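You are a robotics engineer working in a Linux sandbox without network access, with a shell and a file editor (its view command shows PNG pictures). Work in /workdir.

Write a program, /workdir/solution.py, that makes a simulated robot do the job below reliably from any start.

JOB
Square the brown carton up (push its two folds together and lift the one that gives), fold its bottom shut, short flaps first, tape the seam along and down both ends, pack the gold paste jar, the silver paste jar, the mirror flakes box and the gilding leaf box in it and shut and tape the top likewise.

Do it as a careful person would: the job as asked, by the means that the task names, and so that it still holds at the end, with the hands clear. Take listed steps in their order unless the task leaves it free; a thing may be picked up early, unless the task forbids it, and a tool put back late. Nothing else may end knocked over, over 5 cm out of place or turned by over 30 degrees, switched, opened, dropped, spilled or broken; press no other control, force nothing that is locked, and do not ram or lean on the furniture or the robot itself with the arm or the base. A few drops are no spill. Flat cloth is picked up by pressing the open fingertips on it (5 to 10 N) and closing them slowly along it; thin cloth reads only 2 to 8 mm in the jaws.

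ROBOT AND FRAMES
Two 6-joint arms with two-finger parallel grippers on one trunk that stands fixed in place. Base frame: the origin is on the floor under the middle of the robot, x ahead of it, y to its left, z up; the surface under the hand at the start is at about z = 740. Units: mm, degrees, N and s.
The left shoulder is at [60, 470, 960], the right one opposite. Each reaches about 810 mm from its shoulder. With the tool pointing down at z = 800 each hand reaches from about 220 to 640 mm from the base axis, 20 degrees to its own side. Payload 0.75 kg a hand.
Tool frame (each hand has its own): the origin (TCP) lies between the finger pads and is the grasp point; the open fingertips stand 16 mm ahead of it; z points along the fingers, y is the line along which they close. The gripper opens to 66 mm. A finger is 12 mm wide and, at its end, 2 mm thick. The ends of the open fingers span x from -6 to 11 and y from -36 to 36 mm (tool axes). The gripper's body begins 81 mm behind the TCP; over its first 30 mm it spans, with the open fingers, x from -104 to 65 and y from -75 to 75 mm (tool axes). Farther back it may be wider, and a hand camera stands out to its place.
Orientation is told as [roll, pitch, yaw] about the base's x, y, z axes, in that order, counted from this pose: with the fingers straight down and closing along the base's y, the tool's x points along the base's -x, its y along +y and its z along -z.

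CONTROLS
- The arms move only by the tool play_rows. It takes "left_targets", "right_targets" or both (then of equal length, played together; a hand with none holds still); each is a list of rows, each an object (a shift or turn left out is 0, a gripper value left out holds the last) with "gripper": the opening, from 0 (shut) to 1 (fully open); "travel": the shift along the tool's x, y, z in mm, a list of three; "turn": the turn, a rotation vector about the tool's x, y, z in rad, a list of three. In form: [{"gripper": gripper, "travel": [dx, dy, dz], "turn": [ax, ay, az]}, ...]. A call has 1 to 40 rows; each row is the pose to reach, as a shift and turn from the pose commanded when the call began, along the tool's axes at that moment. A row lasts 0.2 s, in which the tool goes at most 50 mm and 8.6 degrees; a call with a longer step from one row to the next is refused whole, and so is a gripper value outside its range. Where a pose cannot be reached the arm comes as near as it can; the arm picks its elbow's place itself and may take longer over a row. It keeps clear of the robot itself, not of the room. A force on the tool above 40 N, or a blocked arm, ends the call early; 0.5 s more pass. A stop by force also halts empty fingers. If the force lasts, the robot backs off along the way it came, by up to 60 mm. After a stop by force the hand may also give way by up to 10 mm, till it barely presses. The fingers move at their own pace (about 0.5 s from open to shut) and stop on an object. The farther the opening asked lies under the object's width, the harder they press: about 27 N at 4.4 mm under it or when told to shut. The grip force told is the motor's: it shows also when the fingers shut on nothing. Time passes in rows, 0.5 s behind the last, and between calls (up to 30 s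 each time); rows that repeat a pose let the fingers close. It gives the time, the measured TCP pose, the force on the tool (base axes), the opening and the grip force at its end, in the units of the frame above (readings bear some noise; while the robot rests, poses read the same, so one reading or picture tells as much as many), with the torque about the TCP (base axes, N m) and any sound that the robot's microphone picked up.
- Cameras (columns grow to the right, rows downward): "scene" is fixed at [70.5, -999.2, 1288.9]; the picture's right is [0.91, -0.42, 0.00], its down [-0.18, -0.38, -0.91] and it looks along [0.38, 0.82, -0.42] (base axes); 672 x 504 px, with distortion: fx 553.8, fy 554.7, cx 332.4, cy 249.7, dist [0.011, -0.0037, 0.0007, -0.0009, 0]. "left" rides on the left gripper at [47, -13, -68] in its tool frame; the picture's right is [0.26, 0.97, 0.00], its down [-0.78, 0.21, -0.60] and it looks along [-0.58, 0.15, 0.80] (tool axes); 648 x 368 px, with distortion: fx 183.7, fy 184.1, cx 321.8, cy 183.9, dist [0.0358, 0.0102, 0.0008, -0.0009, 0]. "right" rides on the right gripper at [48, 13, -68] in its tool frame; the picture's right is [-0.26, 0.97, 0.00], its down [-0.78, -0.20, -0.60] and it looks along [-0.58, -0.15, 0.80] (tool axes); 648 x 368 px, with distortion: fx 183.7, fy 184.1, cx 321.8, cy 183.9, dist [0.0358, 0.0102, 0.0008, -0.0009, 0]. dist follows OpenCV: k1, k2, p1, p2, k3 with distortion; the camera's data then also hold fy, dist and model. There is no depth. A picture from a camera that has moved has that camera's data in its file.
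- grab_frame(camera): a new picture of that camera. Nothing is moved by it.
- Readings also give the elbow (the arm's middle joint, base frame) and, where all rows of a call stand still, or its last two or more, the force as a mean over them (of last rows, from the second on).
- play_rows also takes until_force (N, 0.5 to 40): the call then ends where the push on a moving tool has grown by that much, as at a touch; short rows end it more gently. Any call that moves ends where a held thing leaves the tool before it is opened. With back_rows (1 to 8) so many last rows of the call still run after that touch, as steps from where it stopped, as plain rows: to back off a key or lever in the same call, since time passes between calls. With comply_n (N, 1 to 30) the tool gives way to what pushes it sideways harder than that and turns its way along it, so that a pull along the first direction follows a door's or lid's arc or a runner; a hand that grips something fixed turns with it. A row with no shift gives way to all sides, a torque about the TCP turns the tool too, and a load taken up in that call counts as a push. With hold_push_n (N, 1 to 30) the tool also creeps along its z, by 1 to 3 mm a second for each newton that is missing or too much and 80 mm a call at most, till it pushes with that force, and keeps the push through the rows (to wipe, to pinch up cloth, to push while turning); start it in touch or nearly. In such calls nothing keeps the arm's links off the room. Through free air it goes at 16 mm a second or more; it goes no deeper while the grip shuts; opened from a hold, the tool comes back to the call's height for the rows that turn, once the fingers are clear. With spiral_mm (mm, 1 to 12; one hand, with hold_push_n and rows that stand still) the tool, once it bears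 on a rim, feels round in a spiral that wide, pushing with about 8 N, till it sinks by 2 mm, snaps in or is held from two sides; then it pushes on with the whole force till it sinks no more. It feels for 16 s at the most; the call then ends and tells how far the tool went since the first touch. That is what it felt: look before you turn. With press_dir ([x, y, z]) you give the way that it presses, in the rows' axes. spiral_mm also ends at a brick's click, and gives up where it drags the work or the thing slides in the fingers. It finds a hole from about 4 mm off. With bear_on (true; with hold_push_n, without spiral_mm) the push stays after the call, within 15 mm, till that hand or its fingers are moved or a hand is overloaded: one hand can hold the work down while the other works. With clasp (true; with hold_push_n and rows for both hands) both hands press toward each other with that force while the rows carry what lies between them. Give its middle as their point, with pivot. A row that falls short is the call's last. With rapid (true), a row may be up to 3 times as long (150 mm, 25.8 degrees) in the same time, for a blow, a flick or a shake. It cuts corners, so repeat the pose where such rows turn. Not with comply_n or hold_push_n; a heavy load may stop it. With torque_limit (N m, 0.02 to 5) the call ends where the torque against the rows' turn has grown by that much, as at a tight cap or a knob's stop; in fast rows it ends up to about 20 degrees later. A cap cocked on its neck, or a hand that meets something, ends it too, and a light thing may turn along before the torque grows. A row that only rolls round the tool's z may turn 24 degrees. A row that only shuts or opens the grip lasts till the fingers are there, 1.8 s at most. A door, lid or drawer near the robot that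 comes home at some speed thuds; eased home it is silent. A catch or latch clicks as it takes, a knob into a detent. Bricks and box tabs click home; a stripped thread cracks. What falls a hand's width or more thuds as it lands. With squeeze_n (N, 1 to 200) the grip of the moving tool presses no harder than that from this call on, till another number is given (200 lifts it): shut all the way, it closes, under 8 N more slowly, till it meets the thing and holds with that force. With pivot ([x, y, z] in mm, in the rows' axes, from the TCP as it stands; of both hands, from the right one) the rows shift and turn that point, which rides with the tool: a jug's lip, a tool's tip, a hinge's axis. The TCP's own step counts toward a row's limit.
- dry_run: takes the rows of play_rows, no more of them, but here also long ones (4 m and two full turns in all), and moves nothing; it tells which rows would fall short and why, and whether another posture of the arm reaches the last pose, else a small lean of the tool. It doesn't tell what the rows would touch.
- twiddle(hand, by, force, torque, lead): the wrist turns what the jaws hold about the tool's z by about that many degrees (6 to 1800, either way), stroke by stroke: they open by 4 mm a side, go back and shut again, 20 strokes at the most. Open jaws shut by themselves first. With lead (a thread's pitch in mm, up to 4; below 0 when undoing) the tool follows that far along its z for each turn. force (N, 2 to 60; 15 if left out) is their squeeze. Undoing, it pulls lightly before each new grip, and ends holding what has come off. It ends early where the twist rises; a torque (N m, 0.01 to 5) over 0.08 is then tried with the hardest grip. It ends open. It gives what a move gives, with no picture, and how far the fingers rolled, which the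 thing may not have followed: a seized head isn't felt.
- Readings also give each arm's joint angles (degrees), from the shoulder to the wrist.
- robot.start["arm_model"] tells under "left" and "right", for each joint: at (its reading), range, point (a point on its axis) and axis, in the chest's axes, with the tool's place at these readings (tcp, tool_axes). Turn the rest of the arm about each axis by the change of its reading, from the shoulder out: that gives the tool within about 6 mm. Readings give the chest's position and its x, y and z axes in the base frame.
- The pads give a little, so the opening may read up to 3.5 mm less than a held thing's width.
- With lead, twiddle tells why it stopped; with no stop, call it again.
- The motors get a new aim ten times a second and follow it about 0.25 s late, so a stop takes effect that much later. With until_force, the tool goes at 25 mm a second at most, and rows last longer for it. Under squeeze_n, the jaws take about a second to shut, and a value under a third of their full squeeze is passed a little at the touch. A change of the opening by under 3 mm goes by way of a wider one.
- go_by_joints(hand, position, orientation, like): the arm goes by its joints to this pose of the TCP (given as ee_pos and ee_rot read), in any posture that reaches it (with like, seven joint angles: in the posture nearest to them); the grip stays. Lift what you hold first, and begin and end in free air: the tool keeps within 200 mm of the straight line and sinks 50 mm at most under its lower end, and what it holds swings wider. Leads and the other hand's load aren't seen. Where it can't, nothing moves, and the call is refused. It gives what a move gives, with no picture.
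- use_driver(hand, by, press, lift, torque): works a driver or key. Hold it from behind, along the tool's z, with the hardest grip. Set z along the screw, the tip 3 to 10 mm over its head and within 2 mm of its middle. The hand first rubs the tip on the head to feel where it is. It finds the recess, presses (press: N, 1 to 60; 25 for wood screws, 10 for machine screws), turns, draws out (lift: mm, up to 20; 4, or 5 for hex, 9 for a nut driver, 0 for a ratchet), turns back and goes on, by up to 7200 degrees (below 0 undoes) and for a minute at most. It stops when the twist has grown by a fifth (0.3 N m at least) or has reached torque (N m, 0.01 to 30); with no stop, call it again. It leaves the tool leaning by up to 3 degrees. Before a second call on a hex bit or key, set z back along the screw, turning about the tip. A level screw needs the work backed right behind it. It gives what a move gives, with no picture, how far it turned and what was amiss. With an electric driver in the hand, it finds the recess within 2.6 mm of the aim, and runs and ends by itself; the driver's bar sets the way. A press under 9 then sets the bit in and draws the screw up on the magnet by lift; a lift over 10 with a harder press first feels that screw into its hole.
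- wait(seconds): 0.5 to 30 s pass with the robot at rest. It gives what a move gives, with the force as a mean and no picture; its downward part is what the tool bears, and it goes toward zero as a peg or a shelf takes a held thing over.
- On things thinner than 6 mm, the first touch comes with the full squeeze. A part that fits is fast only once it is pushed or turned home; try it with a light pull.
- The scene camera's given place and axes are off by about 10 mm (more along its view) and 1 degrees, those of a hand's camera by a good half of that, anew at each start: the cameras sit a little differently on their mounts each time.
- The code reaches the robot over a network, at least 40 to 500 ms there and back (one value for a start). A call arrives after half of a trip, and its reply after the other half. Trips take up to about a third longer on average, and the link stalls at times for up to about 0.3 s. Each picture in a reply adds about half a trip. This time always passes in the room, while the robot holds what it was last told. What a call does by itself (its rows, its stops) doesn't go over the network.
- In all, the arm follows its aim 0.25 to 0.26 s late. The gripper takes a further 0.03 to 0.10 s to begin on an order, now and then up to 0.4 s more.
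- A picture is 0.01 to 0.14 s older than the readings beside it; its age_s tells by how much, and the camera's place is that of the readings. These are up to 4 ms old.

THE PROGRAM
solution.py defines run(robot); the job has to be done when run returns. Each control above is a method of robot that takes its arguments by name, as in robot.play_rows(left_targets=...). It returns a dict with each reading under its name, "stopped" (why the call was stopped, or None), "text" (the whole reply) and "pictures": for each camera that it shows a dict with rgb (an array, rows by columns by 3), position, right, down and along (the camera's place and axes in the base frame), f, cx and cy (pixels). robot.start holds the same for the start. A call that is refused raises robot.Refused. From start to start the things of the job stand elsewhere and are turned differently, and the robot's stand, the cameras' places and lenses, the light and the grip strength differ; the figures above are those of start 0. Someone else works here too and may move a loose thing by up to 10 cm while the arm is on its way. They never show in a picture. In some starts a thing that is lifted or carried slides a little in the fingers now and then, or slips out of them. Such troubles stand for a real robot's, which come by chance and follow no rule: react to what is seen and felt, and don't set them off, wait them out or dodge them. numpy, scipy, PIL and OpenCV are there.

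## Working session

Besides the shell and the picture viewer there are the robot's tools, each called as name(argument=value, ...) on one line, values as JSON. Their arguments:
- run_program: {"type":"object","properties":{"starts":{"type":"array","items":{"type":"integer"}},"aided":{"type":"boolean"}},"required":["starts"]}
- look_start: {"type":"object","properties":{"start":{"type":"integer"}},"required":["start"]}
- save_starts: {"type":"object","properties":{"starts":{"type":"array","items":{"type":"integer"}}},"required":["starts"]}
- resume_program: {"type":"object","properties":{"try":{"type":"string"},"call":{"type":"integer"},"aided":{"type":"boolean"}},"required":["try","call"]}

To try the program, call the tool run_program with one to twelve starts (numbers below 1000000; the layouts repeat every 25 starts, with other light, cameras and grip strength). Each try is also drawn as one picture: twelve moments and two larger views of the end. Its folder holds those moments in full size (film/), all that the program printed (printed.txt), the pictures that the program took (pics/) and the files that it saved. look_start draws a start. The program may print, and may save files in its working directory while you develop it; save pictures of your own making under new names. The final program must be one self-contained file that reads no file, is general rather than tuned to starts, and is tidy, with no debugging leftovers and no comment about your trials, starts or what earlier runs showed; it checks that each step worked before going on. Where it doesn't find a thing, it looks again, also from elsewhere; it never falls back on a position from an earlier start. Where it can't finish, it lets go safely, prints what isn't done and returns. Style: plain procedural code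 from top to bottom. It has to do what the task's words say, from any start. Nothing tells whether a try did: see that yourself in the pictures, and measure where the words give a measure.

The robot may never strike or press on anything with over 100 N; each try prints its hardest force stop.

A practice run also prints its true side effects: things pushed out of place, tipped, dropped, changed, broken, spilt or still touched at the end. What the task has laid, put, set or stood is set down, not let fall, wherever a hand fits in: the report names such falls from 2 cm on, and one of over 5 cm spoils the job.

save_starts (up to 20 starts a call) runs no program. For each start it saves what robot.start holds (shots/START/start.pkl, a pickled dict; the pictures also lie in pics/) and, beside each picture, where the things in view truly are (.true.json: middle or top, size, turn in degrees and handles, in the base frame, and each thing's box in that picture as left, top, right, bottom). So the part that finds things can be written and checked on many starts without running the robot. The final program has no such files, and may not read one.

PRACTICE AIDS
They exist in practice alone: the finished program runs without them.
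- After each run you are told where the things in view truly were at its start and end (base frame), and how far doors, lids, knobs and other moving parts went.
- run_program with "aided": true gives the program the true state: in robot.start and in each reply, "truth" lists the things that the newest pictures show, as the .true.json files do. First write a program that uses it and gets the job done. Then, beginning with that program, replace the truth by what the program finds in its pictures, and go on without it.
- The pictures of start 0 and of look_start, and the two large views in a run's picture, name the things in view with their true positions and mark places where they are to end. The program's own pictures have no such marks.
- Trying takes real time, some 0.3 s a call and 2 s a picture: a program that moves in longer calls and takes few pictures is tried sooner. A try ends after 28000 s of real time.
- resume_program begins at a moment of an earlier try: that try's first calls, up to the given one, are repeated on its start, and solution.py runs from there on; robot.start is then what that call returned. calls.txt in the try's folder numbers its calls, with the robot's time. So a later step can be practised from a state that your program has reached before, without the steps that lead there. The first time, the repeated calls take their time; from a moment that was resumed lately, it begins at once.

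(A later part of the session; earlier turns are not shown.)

```bash
cd /workdir/dev; cat arm.py go.py
```

```text
from contextlib import suppress
from functools import partial
from itertools import product

import cv2
import numpy as np
from scipy.ndimage import correlate1d, gaussian_filter1d
from scipy.optimize import least_squares
from scipy.spatial.transform import Rotation as Rot

X, Y, Z = np.eye(3)
TABLE = 740.0
SIDE = {"left": -1, "right": 1}
DOWN = np.diag([-1.0, 1.0, -1.0])
FLANGE = np.array([[0, 0, 1.0], [0, 1, 0], [-1, 0, 0]])
HAND = 199.744
Q_MIN = np.array([-175, -104, 2, -175, -105, -175.0])
Q_MAX = np.array([175, 70, 178, 175, 126, 175.0])
# How far the servos give, in degrees per N m, and the dead band of their friction.
GIVE = np.array([0.3, 0.185, 0.12, 0.6, 0.3, 0.6])
STICK = np.array([0.13, 0.55, 0.42, 0.1, 0.2, 0.15])
STICK_LOAD = np.array([0, 0.08, 0, 0, 0, 0])

S = {}


class Trouble(Exception):
    pass


def vec(*a):
    return np.array(a, float)


def unit(v):
    return np.asarray(v, float) / (np.linalg.norm(v, axis=-1, keepdims=True) + 1e-12)


def cs(deg):
    return np.cos(np.radians(deg)), np.sin(np.radians(deg))


def rot(axis, deg):
    return cv2.Rodrigues(np.asarray(axis, float) * np.radians(deg))[0]


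def turn_of(R):
    return Rot.from_matrix(R).as_rotvec(degrees=True)


def wrap(a, period=360):
    return (a + period / 2) % period - period / 2


def frame(z, y):
    """Tool axes with the fingers along z and closing as nearly along y as can be."""
    z = unit(z)
    y = unit(y - z * (z @ y))
    return np.column_stack([np.cross(y, z), y, z])


def compose(a, b):
    return a[0] + a[1] @ b[0], a[1] @ b[1]


def inverse(a):
    return -a[1].T @ a[0], a[1].T


def nudge(a, x):
    return a[0] + x[:3], rot(x[3:6], 1) @ a[1]


def between(a, b, t):
    return a[0] + (b[0] - a[0]) * t, a[1] @ rot(turn_of(a[1].T @ b[1]), t)


def shoulder(hand):
    return vec(60, -470 * SIDE[hand], 960)


def chain(hand, q):
    """Tool pose, elbow, wrist and joint axes at the joint angles q."""
    s = SIDE[hand]
    R = rot(Z, s * q[0]) @ rot(Y, q[1])
    elbow = shoulder(hand) + R @ vec(59.55, 0, 300)
    R = R @ rot(Y, q[2] - 90)
    wrist = elbow + 300 * R[:, 0]
    axes = [s * Z, R[:, 1], R[:, 1], s * R[:, 0]]
    R = R @ rot(X, s * q[3]) @ rot(Y, q[4])
    axes += [R[:, 1], s * R[:, 0]]
    R = R @ rot(X, s * q[5])
    return (wrist + HAND * R[:, 0], R @ FLANGE), elbow, wrist, np.array(axes)


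def fk(hand, q):
    return chain(hand, q)[0]


def weight_torque(hand, q):
    (p, R), elbow, wrist, axes = chain(hand, q)
    base = shoulder(hand)
    kg, at = S["load"][hand]
    parts = [(0.79, base + 0.74 * (elbow - base), 2), (0.74, elbow + 0.57 * (wrist - elbow), 3),
             (0.81, p + R @ vec(-20, 0, -110), 6), (kg, p + R @ at, 6)]
    joints = np.array([base, base, elbow, wrist, wrist, wrist])
    torque = np.zeros(6)
    for mass, c, n in parts:
        arm = c - joints[:n]
        torque[:n] += mass * 9.81e-3 * (arm[:, 0] * axes[:n, 1] - arm[:, 1] * axes[:n, 0])
    return torque


def ik(hand, pose, near=None):
    """Joint angles for a tool pose (elbow up), or None where it is out of reach."""
    s = SIDE[hand]
    w = pose[0] - HAND * pose[1][:, 2] - shoulder(hand)
    d, upper = np.linalg.norm(w), np.hypot(59.55, 300)
    if not 20 < d < upper + 300:
        return None
    waist, rise = np.degrees([np.arctan2(w[1], w[0]), np.arcsin(w[2] / d)])
    q1 = 90 - rise - np.degrees(np.arccos((upper**2 + d * d - 300**2) / (2 * upper * d)) + np.arctan2(59.55, 300))
    dip = np.degrees(np.arccos((300**2 + d * d - upper**2) / (600 * d))) - rise
    M = (rot(Z, waist) @ rot(Y, dip)).T @ pose[1] @ FLANGE.T
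    a, b, c = np.degrees([np.arctan2(M[1, 0], -M[2, 0]), np.arccos(np.clip(M[0, 0], -1, 1)), np.arctan2(M[0, 1], M[0, 2])])
    ways = [vec(s * waist, q1, dip - q1 + 90, wrap(s * a + f), k * b, wrap(s * c + f)) for f, k in ((0, 1), (180, -1))]
    return ways[0] if near is None else min(ways, key=lambda q: np.abs(q - near).sum())


def read_pose(hand):
    r = S["last"]
    return vec(*r[hand + "_ee_pos"]), Rot.from_euler("xyz", r[hand + "_ee_rot"], degrees=True).as_matrix() @ DOWN


def read_joints(hand):
    told = np.delete(vec(*S["last"][hand + "_joint angles"]), 2)
    fine = ik(hand, read_pose(hand), told)
    return fine if fine is not None and np.abs(fine - told).max() < 0.5 else told


def true_joints(hand):
    return read_joints(hand) + S["offset"][hand]


def pose_at(hand, q):
    return compose(S["base"][hand], fk(hand, q))


def joints_for(hand, pose, near=None):
    return ik(hand, compose(inverse(S["base"][hand]), pose), near)


def tool(hand):
    return pose_at(hand, true_joints(hand))


def aim(hand):
    return pose_at(hand, S["aim"][hand])


def width(hand):
    return S["last"][hand + "_gripper_width"]


def resend(hand):
    p, R = S["sent"][hand]
    S["last"] = S["robot"].go_by_joints(hand=hand, position=p.tolist(), like=S["last"][hand + "_joint angles"],
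                                        orientation=Rot.from_matrix(R @ DOWN).as_euler("xyz", degrees=True).tolist())


def resync(hand):
    """Take the place where the arm stands as its aim, and tell it so."""
    for key in "lean", "trim":
        S[key][hand] = np.zeros(6)
    S["aim"][hand] = true_joints(hand)
    S["sent"][hand] = command(hand, S["aim"][hand], np.zeros(3))
    resend(hand)


def begin(robot):
    S.update(robot=robot, last=robot.start, sent={}, aim={}, lean={}, trim={}, push={}, grip={h: 1.0 for h in SIDE},
             offset={h: np.zeros(6) for h in SIDE}, mount={h: np.zeros(6) for h in ("left", "right", "scene")},
             load={h: (0.0, np.zeros(3)) for h in SIDE}, held={h: np.zeros((0, 4)) for h in SIDE},
             base={h: (np.zeros(3), np.eye(3)) for h in SIDE}, point={h: np.zeros(3) for h in SIDE},
             holds={h: None for h in SIDE}, items={}, packed={}, maybe=[])


def push_torque(hand, q, force):
    (p, R), elbow, wrist, axes = chain(hand, q)
    return np.cross(axes, p + R @ S["point"][hand] - np.array([shoulder(hand)] * 2 + [elbow] + [wrist] * 3)) @ force / 1000


def command(hand, q, force, eased=False):
    """The pose to ask for so that the soft, sticky joints come to rest at q and push with this force."""
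    S["lean"][hand] = np.clip(S["lean"][hand] + (q - S["aim"][hand]) / 0.12, -1, 1)
    S["aim"][hand], S["push"][hand] = q, force
    torque = push_torque(hand, q, force) - weight_torque(hand, q)
    ahead = S["lean"][hand] * (STICK + STICK_LOAD * np.abs(torque)) * (not eased)
    return fk(hand, q - S["offset"][hand] + GIVE * torque + ahead + S["trim"][hand])


def steps(a, b, mm, deg):
    return max(np.linalg.norm(b[0] - a[0]) / mm, np.linalg.norm(turn_of(a[1].T @ b[1])) / deg)


def send(poses):
    """Play rows that lead through these poses. Gives the reason if the call was stopped."""
    rows = {}
    for h in poses:
        moves = [compose(inverse(S["sent"][h]), pose) for pose in poses[h]]
        rows[h + "_targets"] = [{"gripper": S["grip"][h], "travel": p.tolist(), "turn": np.radians(turn_of(R)).tolist()} for p, R in moves]
    S["last"] = S["robot"].play_rows(**rows)
    S["sent"].update({h: poses[h][-1] for h in poses})
    return S["last"]["stopped"]


def pace(hand, a, b):
    """The rows that a joint step takes; a stretched or laden arm goes slowly."""
    laden = S["load"][hand][0] > 0
    return max(abs(b[1] - a[1]) / 2.4, abs(b[2] - a[2]) / 4.5) * (laden or min(a[2], b[2]) < 50)


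def play(paths, grip=None, push=None):
    """Play joint paths while the pushes change evenly. Friction in the joints reads as force, and a stop comes from how
    much that reading changes within a call, so a strained arm is eased in a call of its own first."""
    strained = [h for h in paths if np.linalg.norm(S["last"][h + "_contact_force"] + S["push"][h]) > 14]
    why = strained and send({h: [command(h, S["aim"][h], S["push"][h], True)] for h in strained})
    S["grip"].update(grip or {})
    count = max(map(len, paths.values()))
    paths = {h: np.array(path + path[-1:] * (count - len(path))) for h, path in paths.items()}
    push = {h: (push or {}).get(h, S["push"][h]) for h in paths}
    forces = {h: np.linspace(S["push"][h], push[h], count + 1) for h in paths}
    asked = {h: [S["sent"][h]] for h in paths}
    for k in range(count):
        n = max(pace(h, S["aim"][h], paths[h][k]) for h in paths)
        new = {h: command(h, paths[h][k], forces[h][k + 1]) for h in paths}
        n = int(max(n, *(steps(asked[h][-1], new[h], 49, 8.4) for h in paths))) + 1
        for h in paths:
            asked[h] += [between(asked[h][-1], new[h], (i + 1) / n) for i in range(n)]
    for first in range(1, len(asked[h]), 40):
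        why = why or send({h: asked[h][first:first + 40] for h in paths})
    if why:
        for h in SIDE:
            (resync if h in paths else resend)(h)
        if "left the tool" not in why or any(S["holds"].values()):
            raise Trouble(why)
        k = np.argmin(sum(np.abs(paths[h] - S["aim"][h]).sum(1) for h in paths))
        play({h: list(paths[h][k:]) for h in paths}, push=push)


def solve(hand, poses, q=None):
    q = S["aim"][hand] if q is None else q
    path = []
    for pose in poses:
        q = joints_for(hand, pose, q)
        if q is None or (q < Q_MIN + 2).any() or (q > Q_MAX - 2).any():
            raise Trouble(f"the {hand} hand can't reach {np.round(pose[0])}")
        path.append(q)
    return path


def move(goals, mm=30, deg=7, grip=None, push=None):
    """Straight moves of one or both hands, at mm and deg a row."""
    n = int(max(steps(aim(h), g, mm, deg) for h, g in goals.items())) + 1
    play({h: solve(h, [between(aim(h), g, (k + 1) / n) for k in range(n)]) for h, g in goals.items()}, grip, push)


def swing_path(hand, goal, q0):
    """Joint path through free air: the wrist turns by its joints while the fingertips keep to a line."""
    q1, p0 = joints_for(hand, goal), pose_at(hand, q0)[0]
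    if q1 is None:
        raise Trouble(f"the {hand} hand can't reach {np.round(goal[0])}")
    n = int(max(np.abs(q1 - q0).max() / 7.5, np.linalg.norm(goal[0] - p0) / 42)) + 1
    path = []
    for t in np.arange(1, n + 1) / n:
        q = q0 + (q1 - q0) * t
        low = p0[2] + (goal[0][2] - p0[2]) * t - pose_at(hand, q)[0][2]
        reach = np.linalg.norm((fk(hand, q)[0] - shoulder(hand))[:2])
        q[1] -= np.degrees(max(low, 0) / reach)
        path.append(q)
    return path


def swing(goals, grip=None):
    play({h: swing_path(h, g, S["aim"][h]) for h, g in goals.items()}, grip)


def hold(hands, rows=1, grip=None, push=None):
    play({h: [S["aim"][h]] * rows for h in hands}, grip, push)


def jaws(hand, opening):
    hold([hand], 2, {hand: opening})
    return width(hand)


def settle(*hands, within=1.5):
    """In free air: creep on until the hands are where they were sent."""
    for _ in range(3):
        off = [h for h in hands if np.linalg.norm(tool(h)[0] - aim(h)[0]) > within]
        if not off:
            return
        for h in off:
            miss = S["aim"][h] - true_joints(h)
            stuck = miss * S["lean"][h] > 0
            S["trim"][h] = np.clip(np.where(stuck, S["trim"][h] + 0.8 * miss, 0.5 * S["trim"][h] + 0.3 * miss), -1.5, 1.5)
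            S["lean"][h] = np.where(np.abs(miss) > 0.08, np.sign(miss), S["lean"][h])
        hold(off)


BOTH = ("left", "right")
OTHER = {"left": "right", "right": "left"}
SHUT, OPEN = dict.fromkeys(BOTH, 0), dict.fromkeys(BOTH, 1)
WORK = vec(376, -30, -19)
REST = {h: (vec(310, -370 * SIDE[h], 1030), rot(Z, 20 * SIDE[h]) @ DOWN) for h in SIDE}


def tip(p, R, at=(3.5, 0, 16)):
    """The tool's pose that puts the fingertips at p."""
    return p - R @ at, R


def up(pose, z):
    return pose[0] + z * Z, pose[1]


def away(pose, mm):
    return pose[0] + mm * unit(Z - pose[1][:, 2]), pose[1]


def slant(F, a, b, heading):
    """The tool pointing down, turned by heading and then tipped about F's x and y."""
    return F @ rot(vec(a, b, 0), 1) @ rot(Z, heading) @ DOWN


def bearing(hand, p):
    return np.degrees(np.arctan2(p[1] - shoulder(hand)[1], p[0] - shoulder(hand)[0]))


def stretch(hand, p):
    return np.linalg.norm(p[..., :2] - shoulder(hand)[:2], axis=-1)


def things(but=None):
    gun = gun_boxes(gun_on_table(S["gun"])) if but != "gun" and S["holds"]["right"] != "gun" else []
    return (S["carton"] if but != "carton" else []) + gun + [item_box(n, at) for n, at in S["items"].items() if n != but]


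def route(hand, goal, other_q):
    """A joint path to the goal that keeps clear of everything, by way of higher places nearer the shoulder if need be."""
    start, best = aim(hand), (-999, None)
    for k, (rise, pull) in enumerate([(None, 0), (0, 15), (50, 30), (110, 70), (60, 150), (170, 130), (130, 240)]):
        stops = [] if rise is None else [
            (vec(*p[:2], max(start[0][2], goal[0][2]) + rise) - min(pull, stretch(hand, p) - 230) * vec(*cs(bearing(hand, p)), 0), R)
            for p, R in (start, goal)]
        path = [S["aim"][hand]]
        try:
            for stop in stops + [goal]:
                path += swing_path(hand, stop, path[-1])
        except Trouble:
            continue
        opening = 66 * S["grip"][hand]
        gap = min(clearance(hand, path[1:], things() + [TABLE_TOP, STAND], opening), arm_gap({hand: path, OTHER[hand]: [other_q]}, opening))
        best = max(best, (gap - k / 2, path[1:]), key=lambda b: b[0])
        if gap > 15:
            break
    if best[0] < -8:
        raise Trouble(f"the {hand} hand has no clear way to {np.round(goal[0])}")
    return best[1]


def travel(goals, grip=None):
    """Move through free air, the hands in the order given where they can't go together."""
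    ends, paths = dict(S["aim"]), {}
    S["grip"].update(grip or {})
    for hand, goal in goals.items():
        paths[hand] = route(hand, goal, ends[OTHER[hand]])
        ends[hand] = paths[hand][-1]
    if len(paths) == 1 or arm_gap(paths) > 15:
        return play(paths)
    for hand in paths:
        play({hand: paths[hand]})


def look(*names):
    return [view_of(name, S["robot"].grab_frame(camera=name)["pictures"][name]) for name in names]


def gaze(hand, target, far=370, steep=47, aside=0):
    """A pose on the hand's own side from which its camera sees the target over the fingers."""
    R = rot(Z, bearing(hand, target) + aside) @ rot(Y, steep - 90) @ DOWN
    eye = target - far * R[:, 2]
    return tip(eye, R @ rot(Y, 12), (48, 13 * SIDE[hand], -68))


def look_at(target, steep=47, aside=0):
    """Pictures of a place from the scene camera and from each free hand that can get a view of it."""
    goals = {}
    for hand in BOTH:
        poses = [gaze(hand, target, far, s, aside) for far, s in ((370, steep), (350, 62), (330, 75), (450, 42), (560, 35))]
        for pose in poses * (not S["holds"][hand]):
            path = trace(hand, [pose])
            if path and ease(path) > 6 and stretch(hand, pose[0]) > 260:
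                goals[hand] = pose
                break
    travel(goals, {hand: 1 for hand in goals})
    return look(*goals, "scene")


SURVEY = {"left": [(330, 260, 1000, 0, 10, 0), (260, 100, 970, -20, -10, -10), (300, 120, 910, -20, -30, -50),
                   (400, 100, 920, -30, 20, -120), (460, 280, 890, -40, 40, 10), (360, 140, 920, -50, 20, 30),
                   (280, 300, 980, -50, -40, 130), (300, 240, 940, -40, 30, 20)],
          "right": [(380, -180, 1020, 0, 10, 30), (260, -160, 1000, 20, -20, 30), (280, -440, 1020, 10, -40, 60),
                    (400, -460, 940, 40, 10, 60), (330, -450, 1000, 0, 10, -10), (460, -460, 940, 50, -30, -110),
                    (260, -360, 960, 50, -30, -100), (400, -340, 980, 20, 10, 10)]}


def survey():
    """Look the table over from many sides, calibrate on the flat carton and find everything."""
    views = []
    for order in range(8), range(6, -1, -1):
        for k in order:
            swing({h: (vec(*p[k][:3]) + 25 * (order.step < 0) * Z, slant(np.eye(3), *p[k][3:])) for h, p in SURVEY.items()})
            views += look(*BOTH)
        views += look("scene")
        at, share = calibrate(views)
        if share > 0.6:
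            break
    else:
        raise Trouble("I can't make out the flat carton")
    set_carton("lying", np.r_[at, 2.2])
    S["room"] = map_table(views)
    S["gun"] = spot_gun(views)[0]
    for name in sorted(ITEMS, key=lambda n: "silver" in n):
        S["items"][name], share = spot_item(name, views)
        if share < 0.35:
            find_item(name, [])
    S["clutter"] = map_clutter(views, things())


def find(what, at, fit_at, spot, views):
    """Fit a thing where it was; if it isn't there, search the pictures, then pictures from other places."""
    last = vec(*at[:2], TABLE)
    if views:
        at, share = fit_at(at, views)
        if share > 0.45:
            return at
    for place in [last, last, vec(420, 120, TABLE), vec(520, -100, TABLE), vec(420, -380, TABLE)]:
        views = views[-4:] + look_at(place, 62, 25 * (-1)**len(views))
        at, share = spot(views)
        if share > 0.35:
            return at
    raise Trouble(f"I can't find the {what}")


def find_item(name, views):
    S["items"][name] = find(name, S["items"][name], lambda at, v: fit_item(name, at, v), lambda v: spot_item(name, v), views)


def carton_boxes(stance, x):
    """x holds the carton's place and turn, the angle between its walls and, standing, the bends of the upper flaps."""
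    if stance == "lying":
        return panels(lying(*x), x[3])
    high, lower = (116.3, 0) if stance == "on its flaps" else (47.3, 90)
    return panels((vec(x[0], x[1], TABLE + high), rot(Z, x[2])), x[3], [*x[4:]] + [lower] * 4)


def set_carton(stance, x):
    S.update(stance=stance, at=x, carton=carton_boxes(stance, x))


def set_bends(short, long):
    set_carton(S["stance"], np.r_[S["at"][:4], short, short, long, long])


def fit_carton(stance, x, views, wide=1):
    near = [("other", corners(box)) for box in things("carton")]
    sigma = np.r_[7 * wide, 7 * wide, 2.5 * wide**0.7, 3 if x[3] > 10 else 0.5, 7, 7, 7, 7][:len(x)]
    return fit(lambda v: carton_parts(carton_boxes(stance, v)) + near, x, sigma, views, 5 if wide == 1 else 10)


def find_carton():
    """Measure the carton from both sides, starting from how it should be or else from how it may be."""
    stance, at = S["stance"], S["at"]
    others = [np.r_[at[:3], wall] for wall in (2.2, 87, 65, 35)] if stance == "lying" else [
        np.r_[at[:4], a, a, b, c] for a, b, c in ((0, 0, 0), (80, 0, 0), (88, 45, 45), (88, 40, 0), (90, 90, 90), (0, -54, -54))]
    guesses = [(stance, at, 1), (stance, at, 3), *[(*m, 5) for m in S["maybe"]], *[(stance, x, 3) for x in others], (stance, at, 8)]
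    for steep, aside in (47, 0), (62, 20), (40, -20):
        views = look_at(np.mean([box[0] for box in S["carton"]], 0), steep, aside)
        fits = []
        for stance, x, wide in guesses:
            fits.append((stance, *fit_carton(stance, x, views, wide)))
            if fits[-1][2] > 0.7:
                break
        stance, x, share = max(fits, key=lambda f: f[2])
        if share > 0.5:
            S["maybe"] = []
            return set_carton(stance, x)
    raise Trouble("the carton isn't as it should be")


def same_place(a, b):
    return np.linalg.norm(a[:2] - b[:2]) < 8 and abs(a[2] - b[2]) < 3.5


def approach_carton(goals, grip):
    """Bring the hands up to the carton, and again if it has been moved meanwhile."""
    for _ in range(3):
        travel(goals(), grip)
        x, share = fit_carton(S["stance"], S["at"], look(*BOTH, "scene"))
        if share > 0.4 and same_place(x, S["at"]):
            return
        before = S["at"]
        find_carton()
        if same_place(before, S["at"]):
            return travel(goals(), grip)
    raise Trouble("the carton keeps moving")
```

```bash
cd /workdir/dev; cat box.py main.py
```

```text
FINGERS = np.array([(x * (5.5 + 22.5 * t) - 3.5 * t, y * (2 + 26 * t), -61 * t) for t in np.linspace(0, 1, 31) for x in (-1, 1) for y in (-1, 1)])


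def rim(at=None):
    """The middle of the standing carton's upper rim, and its axes: x along the seam, away from the robot."""
    at = S["at"] if at is None else at
    return vec(at[0], at[1], TABLE + (161.8 if S["stance"] == "on its flaps" else 92.8)), rot(Z, at[2])


def on_flap(hinge, out, R, angle, radius, gap):
    """Shut fingers on the outside of a flap that is bent by angle, and the push that it takes there; in the rim's axes."""
    c, s = cs(angle)
    along, normal, points = Z * c - out * s, out * c + Z * s, FINGERS @ R.T
    lift = 1 + gap - (points @ normal)[points @ along + radius <= FLAP].min()
    return tip(hinge + radius * along + lift * normal, R), -normal * ramp(angle, 10, 90)


def short_flap(hand, angle, gap=0):
    tilt = (2, np.interp(angle, [0, 90, 130], [-38, -30, -21]), 50) if hand == "left" else (26, -8, 67)
    return on_flap(vec(101.7 * SIDE[hand], 13 if hand == "left" else 42, -3.9), SIDE[hand] * X, slant(np.eye(3), *tilt), angle, 38 + gap, gap)


def long_flap(hand, angle, gap=0):
    u = np.interp(angle, [55, 70], [35, 20]) if hand == "right" else -20
    return on_flap(vec(u, -71.7 * SIDE[hand], 0), -SIDE[hand] * Y, slant(np.eye(3), 45 * SIDE[hand], -10, 90 * SIDE[hand]),
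                   angle, np.interp(angle, [-40, -15, 55], [50, 62, 48]), gap)


def at_flaps(flap, hands, angle, gap=0, lift=0, aside=0):
    return {h: compose(rim(), nudge(flap(h, angle, gap)[0], vec(0, -SIDE[h] * aside, lift, 0, 0, 0))) for h in hands}


def fold(flap, hands, a, b, force=0, step=7):
    angles = np.linspace(a, b, abs(b - a) // step + 2)[1:]
    play({h: solve(h, [compose(rim(), flap(h, angle)[0]) for angle in angles]) for h in hands},
         push={h: force * rim()[1] @ flap(h, b)[1] for h in hands})


def pause(seconds):
    S["last"] = S["robot"].wait(seconds=seconds)


def lift_off(hands, mm):
    move({h: up(aim(h), mm) for h in hands}, push={h: 0 * Z for h in hands})


def clasp(at, angle, gap=0, lift=0):
    """The open hands on the long walls of the carton, which is turned end over end by angle from standing bottom up."""
    T = rot(Y, angle)
    low = min((T @ vec(x, 0, z))[2] for x in (-104, 104) for z in (-92, 73.3))
    c, s = cs(np.interp(angle, [0, 180], [22, -37]))
    return {h: compose((vec(at[0], at[1], TABLE - low + lift), rot(Z, at[2])),
                       tip(-SIDE[h] * (73.4 + gap + 5.5 * abs(s)) * Y, T @ frame(vec(0, SIDE[h] * c, -s), -SIDE[h] * X))) for h in BOTH}


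def squeeze(at, force):
    return {h: force * SIDE[h] * rot(Z, at[2])[:, 1] for h in BOTH}


def take_carton(angle, force):
    approach_carton(lambda: clasp(S["at"], angle, 40, 40), OPEN)
    move(clasp(S["at"], angle, 10))
    settle(*BOTH)
    move(clasp(S["at"], angle), mm=3)
    hold(BOTH, 3, push=squeeze(S["at"], force))


def leave_carton(angle):
    move(clasp(WORK, angle, 20), mm=5, push=squeeze(WORK, 0))
    move(clasp(WORK, angle, 60, 130))
    find_carton()


def bring_back():
    """Slide the standing carton to the work place if it has strayed."""
    angle = 180 * (S["stance"] == "upright")
    for _ in range(2):
        if np.linalg.norm(S["at"][:2] - WORK[:2]) > 20 or abs(S["at"][2] - WORK[2]) > 11:
            make_room(WORK_ZONE + [zone(S["at"], -118, 118, 88)], [])
            take_carton(angle, 4 + len(S["packed"]) * 1.5)
            move(clasp(WORK, angle), mm=6, deg=2, push=squeeze(WORK, 4 + len(S["packed"]) * 1.5))
            set_carton(S["stance"], np.r_[WORK, S["at"][3:]])
            leave_carton(angle)


def raise_long():
    """Bring the splayed long flaps upright again, out of the hands' way."""
    angle = int(S["at"][6:].min())
    approach_carton(lambda: at_flaps(long_flap, BOTH, angle, 0, 70, 45), SHUT)
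    move(at_flaps(long_flap, BOTH, angle, 0, 0, 45))
    move(at_flaps(long_flap, BOTH, angle), mm=8)
    fold(long_flap, BOTH, angle, 15)
    fold(long_flap, BOTH, 15, -30, 0, 12)
    lift_off(BOTH, 70)
    set_bends(0, -6)
    find_carton()


def fold_short():
    """Fold both short flaps well past level, since they spring back."""
    approach_carton(lambda: at_flaps(short_flap, BOTH, -8, 14, 15, 45), SHUT)
    move(at_flaps(short_flap, BOTH, -8, 4), mm=15)
    fold(short_flap, BOTH, -8, 80, 4)
    fold(short_flap, BOTH, 80, 130, 6)
    pause(3)
    fold(short_flap, BOTH, 130, 55, 0, 12)
    lift_off(BOTH, 65)
    set_bends(75, S["at"][6:].mean())
    find_carton()
    if S["at"][4:6].min() < 55:
        raise Trouble("the short flaps didn't fold")


def crease_short(end):
    """In the empty carton: pinch a short flap toward its wall, so that it stays level by itself."""
    def pinch(z):
        return {"right": compose(rim(), tip(vec(90.4 * end, 46, z - 3.9), slant(np.eye(3), 29, 0, 90)))}
    approach_carton(lambda: {"left": REST["left"], **pinch(45)}, {"right": 0.7})
    settle("right", within=2.5)
    move(pinch(-40), mm=9)
    jaws("right", 0.39)
    pause(2)
    jaws("right", 0.6)
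    move(pinch(45), mm=12)


def hold_short_and_fold_long():
    """In the full carton: hold the short flaps down while the first long flap folds over them, then fold the second."""
    def holder(z):
        return {"left": compose(rim(), tip(vec(0, 25, z - 3.9), slant(np.eye(3), -8, 0, 90)))}
    approach_carton(lambda: {**at_flaps(long_flap, ["right"], -25, 10, 50), **holder(95)}, {"left": 1, "right": 0})
    move({**at_flaps(long_flap, ["right"], -25, 6), **holder(40)}, mm=20)
    settle("left")
    move(holder(-15), mm=5, push={"left": -3 * Z})
    fold(long_flap, ["right"], -25, 62, 5)
    move(holder(30), mm=12, push={"left": 0 * Z})
    move(holder(95))
    fold(long_flap, ["right"], 62, 70, 5)
    set_carton(S["stance"], np.r_[S["at"][:4], 88, 88, 70, S["at"][7]])
    travel(at_flaps(long_flap, ["left"], -25, 16, 50), SHUT)
    move(at_flaps(long_flap, ["left"], -25, 12))
    fold(long_flap, ["left"], -25, 70, 4)


def shut_flaps():
    if S["at"][6:].min() < -25:
        raise_long()
    bring_back()
    still_open = S["at"][6:].max() < 30
    if still_open:
        fold_short()
    if still_open and S["packed"]:
        hold_short_and_fold_long()
    else:
        if still_open:
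            for end in 1, -1:
                crease_short(end)
            set_bends(88, 0)
            find_carton()
        approach_carton(lambda: at_flaps(long_flap, BOTH, -12, 10, 50), SHUT)
        move(at_flaps(long_flap, BOTH, -12, 4), mm=20)
        fold(long_flap, BOTH, -12, 70, 5)
    fold(long_flap, BOTH, 70, 90, 11, 4)
    pause(5)
    proud = max(tool(h)[0][2] - aim(h)[0][2] for h in BOTH)
    fold(long_flap, BOTH, 90, 25, 0, 10)
    lift_off(BOTH, 50)
    set_bends(88, 45)
    find_carton()
    if proud > 10 or S["at"][6:].min() < 30:
        raise Trouble("the flaps didn't fold down")


GUN_HOLD = tip(GUN_GRIP - 24 * Z, frame(vec(cs(39)[1], 0, -cs(39)[0]), -Y))
GUN_HELD = compose(inverse(GUN_HOLD), compose((GUN_GRIP - 24 * Z, rot(Y, 8)), (24 * Z - GUN_GRIP, np.eye(3))))


def gun_in_hand(shift, turn):
    """The gun's pose in the tool's frame, sagging under its weight, if it has slid and turned so much in the fingers."""
    R = rot(turn, 1)
    return compose(GUN_HELD, (GUN_GRIP + shift - R @ GUN_GRIP, R))


def check_gun(*cameras):
    """See how the gun sits in the fingers."""
    def shape(x):
        return gun_parts(compose(hand, gun_in_hand(x[:3], x[3:])))
    views, hand = look(*cameras), tool("right")
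    x, share = max((fit(shape, vec(0, 0, z, 0, 0, 0), vec(6, 2, 8, 2, 3, 3), views, 7) for z in (0, -28)), key=lambda f: f[1])
    if share > 0.4 and np.linalg.norm(x[:3]) > 15:
        S["slid"] = x[:3]
        raise Trouble("the tape gun has slid in the fingers")
    S["slid"] = (share > 0.4) * (x[:3] + (rot(Y, x[4]) - np.eye(3)) @ (ROLLER - GUN_GRIP)) * (0.5, 0, 0.5)


def gun_grasp(at):
    """The hand on the gun's handle; a little askew where the wrist needs it, which the jaws put right by turning the gun."""
    for skew in 0, 4, -4, 8, -8, 12, -12:
        pose = compose(gun_on_table(at), tip(GUN_GRIP - 24 * Z, rot(Z, skew) @ GUN_HOLD[1]))
        path = trace("right", [up(pose, z) for z in range(0, 61, 10)])
        if path and ease(path) > 4:
            return pose
    raise Trouble("I can't reach the tape gun")


def take_gun():
    for _ in range(4):
        before = S["gun"]
        travel({"right": up(gun_grasp(before), 62)}, {"right": 0.8})
        S["gun"] = find("tape gun", before, fit_gun, spot_gun, look("right"))
        pose = gun_grasp(S["gun"])
        if steps(aim("right"), up(pose, 62), 10, 6) < 1:
            break
    else:
        raise Trouble("I can't get at the tape gun")
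    move({"right": up(pose, 48)})
    settle("right", within=3)
    move({"right": up(pose, 10)}, mm=15)
    settle("right")
    move({"right": pose}, mm=4)
    settle("right")
    if not 17 < jaws("right", 0) < 27:
        jaws("right", 0.8)
        raise Trouble("I didn't get hold of the tape gun")
    S.setdefault("gun's place", S["gun"])
    S["holds"]["right"], S["slid"] = "gun", np.zeros(3)
    p, R = GUN_HELD
    S["load"]["right"], S["point"]["right"] = (0.45, p + 20 * R[:, 0]), p + R @ ROLLER
    S["held"]["right"] = np.array([np.r_[p + R @ vec(x, y, 0), r] for x, y, r in ((-135, -17, 22), (36, 8, 58), (125, -40, 36))])
    move({"right": up(pose, 50)}, mm=7)
    check_gun("right", "scene")


def put_gun_back():
    at = S["gun's place"]
    pose = nudge(gun_grasp(at), np.r_[-rot(Z, at[2]) @ S["slid"], 0, 0, 0])
    if width("right") > 12:
        travel({"right": up(pose, 55)})
        move({"right": up(pose, 35)}, mm=8)
        S["load"]["right"] = 0.2, S["load"]["right"][1]
        move({"right": pose}, mm=5)
        S["gun"] = at
    S["load"]["right"], S["holds"]["right"], S["held"]["right"] = (0.0, np.zeros(3)), None, np.zeros((0, 4))
    S["point"]["right"] = np.zeros(3)
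    jaws("right", 0.8)
    lift_off(["right"], 62)
    S["gun"] = find("tape gun", S["gun"], fit_gun, spot_gun, look("right"))


def roller_at(x, z, pitch, slack=0, aside=0):
    """The right hand's goal that puts the gun's roller at x along the seam and z over it. pitch is the gun's, and slack
    is how far it has turned in the fingers under the push."""
    c, s = cs(pitch)
    R = rot(Z, -x / 60) @ np.column_stack([vec(-c, 0, s), vec(-s, 0, -c), -Y])
    gun = vec(x, -aside, z + BOARD) - R @ ROLLER, R
    return {"right": compose(rim(), compose(gun, inverse(gun_in_hand(S["slid"], slack * Z))))}


def heard(sound):
    return sound in str(S["last"].get("heard"))


def holding(spot, z):
    """The left hand's goal on the shut flaps: open across the seam, or shut beside it."""
    if spot == "across":
        return {"left": compose(rim(), tip(vec(-30, 0, z + BOARD), frame(vec(cs(50)[1], 0, -cs(50)[0]), Y), (9, 0, 16)))}
    return {"left": tip(rim()[0] + rim()[1] @ vec(0, 58, z + BOARD), frame(vec(0, -cs(62)[1], -cs(62)[0]), X), (9, 0, 16))}


def roll(x, z, pitch, slack, along=0, down=0, mm=5):
    """Roll on with this push, which the left hand meets. Tells whether tape was heard to take."""
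    F = rim()[1]
    move({"left": aim("left"), **roller_at(x, z, pitch, slack)}, mm=mm, deg=3,
         push={"left": F @ vec(-0.7 * along, 0, -16), "right": F @ vec(along, 0, -down)})
    if heard("snap"):
        raise Trouble("the tape tore off early")
    return heard("rip")


def press_on_wall(x, z0, z1, pitch):
    """Roll a stretch of an end wall, harder each time, until the tape takes. Gives the push."""
    end = np.sign(x)
    roll(x, z0, pitch, 6 * end, -2 * end, mm=4)
    for along in -end * vec(8, 9.5, 11):
        if roll(x, z0, pitch, 6 * end, along) | roll(x, z1, pitch, 6 * end, along):
            return along
    raise Trouble("the tape didn't stick to the carton's end")


def lay_tape():
    """The left hand holds the flaps down while the gun rolls up the far end, along the seam and down the near end, and cuts.
    The gun's side plate would catch on the near wall's edge, so the roller passes that at a distance."""
    approach_carton(lambda: {**holding("across", 85), **roller_at(145, -40, -100, aside=60)}, {"left": 1})
    check_gun(*BOTH, "scene")
    settle("left")
    move(holding("across", 2), mm=6, push={"left": -8 * Z})
    move(holding("across", -1), mm=1, push={"left": -16 * Z})
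    roll(130, -55, -98, 0, mm=12)
    along = press_on_wall(114, -55, -24, -103)
    roll(114, -3, -103, 6, along)
    roll(108, 14, -104, 5, -3, mm=3)
    roll(84, 14, -105, 2)
    roll(80, 11, -105, 2, down=9, mm=2)
    roll(38, 11, -105, 3, down=9)
    move(holding("across", 40), mm=10, push={"left": 0 * Z})
    set_bends(90, 90)
    travel(holding("beside", 35), {"left": 0})
    move(holding("beside", -1), mm=4, push={"left": -16 * Z})
    if not roll(-76, 11, -105, 3, down=9, mm=6):
        raise Trouble("the tape didn't stick to the seam")
    roll(-86, 11, -140, 6, down=9, mm=10)
    roll(-98, 11, -140, 6, down=8)
    roll(-102, 14, -140, 0)
    roll(-128, 10, -145, 0)
    roll(-130, -22, -149, 0)
    roll(-120, -23, -149, 0)
    press_on_wall(-115, -22, -46, -145)
    for pitch in -135, -128, -120, -112, -104:
        move(roller_at(-116 - 0.3 * max(0, pitch + 132), -43, pitch, -6), mm=10, deg=3)
        if heard("snap"):
            break
    else:
        raise Trouble("the tape wasn't cut")
    move({"left": aim("left"), **roller_at(-145, -41, -125, -3)}, mm=8, push={"left": -10 * Z, "right": 0 * Z})
    move(roller_at(-140, 60, -100))
    lift_off(["left"], 40)
    travel({"left": REST["left"]})


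def tape_seam():
    if S.get("taped") != S["stance"]:
        bring_back()
        take_gun()
        lay_tape()
        S["taped"] = S["stance"]
        put_gun_back()
    find_carton()
    if S["at"][6:].min() < 72:
        S["taped"] = None
        raise Trouble("the tape doesn't hold the flaps")
    if steps(gun_on_table(S["gun"]), gun_on_table(S["gun's place"]), 30, 20) > 1:
        take_gun()
        put_gun_back()


def turn_over():
    """Clasp the long walls between the open hands and turn the carton end over end onto its taped bottom."""
    def turned(angle):
        place = start[:2] + (WORK[:2] - start[:2]) * ramp(angle, 0, 120)
        return clasp(np.r_[place, np.interp(angle, [0, 70, 140, 180], [start[2], -8, -8, WORK[2]])], angle, 0, 42)
    if S["stance"] == "upright":
        return
    take_carton(0, 12)
    start, end = S["at"], np.r_[WORK, 90, 0, 0, 0, 0]
    S["maybe"] = [("upright", end), ("on its flaps", start)]
    move(turned(0), mm=5)
    play({h: solve(h, [turned(a)[h] for a in range(0, 181, 4)]) for h in BOTH}, push=squeeze(WORK, 12))
    move(clasp(WORK, 180), mm=3)
    set_carton("upright", end)
    leave_carton(180)
    if S["stance"] != "upright":
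        raise Trouble("the carton didn't turn over")


def splay():
    """Bend the long top flaps outward, so that the hands get in."""
    def flaps(angle, lift=0):
        c, s = cs(angle)
        return {h: compose(rim(), tip(vec(0, -SIDE[h] * (70 + 48 * s), 48 * c + lift), slant(np.eye(3), 15 * SIDE[h], 0, 0), (3.5, 33 * SIDE[h], 16)))
                for h in BOTH}
    if S["at"][6:].min() > -25:
        bring_back()
    approach_carton(lambda: flaps(-25, 60), OPEN)
    move(flaps(-25), mm=15)
    play({h: solve(h, [flaps(a)[h] for a in range(-19, 101, 7)]) for h in BOTH})
    pause(2)
    play({h: solve(h, [flaps(a)[h] for a in range(88, 39, -12)]) for h in BOTH})
    lift_off(BOTH, 90)
    set_bends(0, -54)
    find_carton()
    if S["at"][6:].max() > -35:
        raise Trouble("the top flaps don't stay open")


def pack(name):
    """Set an item in the middle of the carton and push it to its end: the jars side by side at the near end, the boxes beyond."""
    def plan():
        if not any(grasps(name, S["items"][name], things(name), True)) and parking(name, WORK_ZONE, []):
            put_aside(name, WORK_ZONE, [])
        for upright in True, False:
            for way in grasps(name, S["items"][name], things(name), upright):
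                return way, None
        raise Trouble(f"I can't get at the {name}")

    def inside(u, z):
        hand, w, lean = S["packed"][name]
        return {hand: compose((rim()[0] * (1, 1, 0), rim()[1]), tip(vec(u, w * (z < 100), TABLE + ITEMS[name][2] - 9 + z),
                                                                    slant(np.eye(3), SIDE[hand] * (lean if z < 100 else 18), 0, 90 * SIDE[hand])))}
    end = -1 if "jar" in name else int(name != list(ITEMS)[-1])
    if name in S["items"]:
        hand, _ = take_item(name, plan)
        w, lean = (15, 14) if "box" in name else (36, 18)
        if "jar" in name and any(other != name and place[1] * SIDE[hand] > 0 for other, place in S["packed"].items()):
            w, lean = -21, np.interp(stretch(hand, rim()[0]), [575, 640], [0, 20])
        S["packed"][name] = hand, w * SIDE[hand], lean
        travel(inside(0, 165))
        settle(hand, within=3)
        move(inside(0, 25), mm=20)
        settle(hand, within=2.5)
        move(inside(19 * end, 22), mm=8)
        let_go(hand, inside(19 * end, 0)[hand])
        move(inside(19 * end, 28), mm=12)
    else:
        hand = S["packed"][name][0]
        travel({OTHER[hand]: REST[OTHER[hand]], **inside(0, 165)})
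        move(inside(0, 30), mm=20)
    if end:
        move(inside(-18 * end, 28), mm=15, grip={hand: 0})
        move(inside(-18 * end, 0), mm=12)
        move(inside(18 * end, 0), mm=6)
        move(inside(3 * end, 0))
        for opening in 0.6, 0.8, 1, 0.5:
            jaws(hand, opening)
    move(inside(0, 30))
    move(inside(0, 165))
    find_carton()


STEPS = [("look the table over", survey), ("square the carton up", square_up), ("stand it bottom up", stand_up),
         ("fold the bottom shut", shut_flaps), ("tape the bottom", tape_seam), ("turn it over", turn_over), ("open the top", splay),
         *[("pack the " + name, partial(pack, name)) for name in ITEMS], ("fold the top shut", shut_flaps), ("tape the top", tape_seam)]


def get_clear():
    """After a mishap: stop pushing, lift the hands and put back what they hold."""
    for hand in BOTH:
        reach = [mm for mm in (70, 35, 10) if trace(hand, [away(aim(hand), mm)], S["aim"][hand])]
        with suppress(Trouble):
            move({hand: away(aim(hand), max(reach, default=0))}, mm=10, push={hand: 0 * Z})
    for hand in BOTH:
        if S["holds"][hand] == "gun":
            put_gun_back()
        elif S["holds"][hand]:
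            _, name, at, pose = S["home"]
            if width(hand) > 25:
                travel({hand: away(pose, 70)})
                let_go(hand, pose)
                move({hand: away(pose, 65)})
            S["items"][name], S["holds"][hand], S["held"][hand] = at, None, np.zeros((0, 4))


def attempt(step):
    for k in range(4):
        try:
            if k:
                get_clear()
                if "stance" in S:
                    find_carton()
            return step()
        except (Trouble, S["robot"].Refused) as trouble:
            why = trouble
    return str(why)


def run(robot):
    begin(robot)
    for hand in BOTH:
        resync(hand)
    for k, (_, step) in enumerate(STEPS):
        why = attempt(step)
        if why:
            print(f"Stopped: {why}. Not done: {', '.join(name for name, _ in STEPS[k:])}.")
            with suppress(Trouble, robot.Refused):
                get_clear()
            break
    with suppress(Trouble, robot.Refused):
        travel(REST, OPEN)
```

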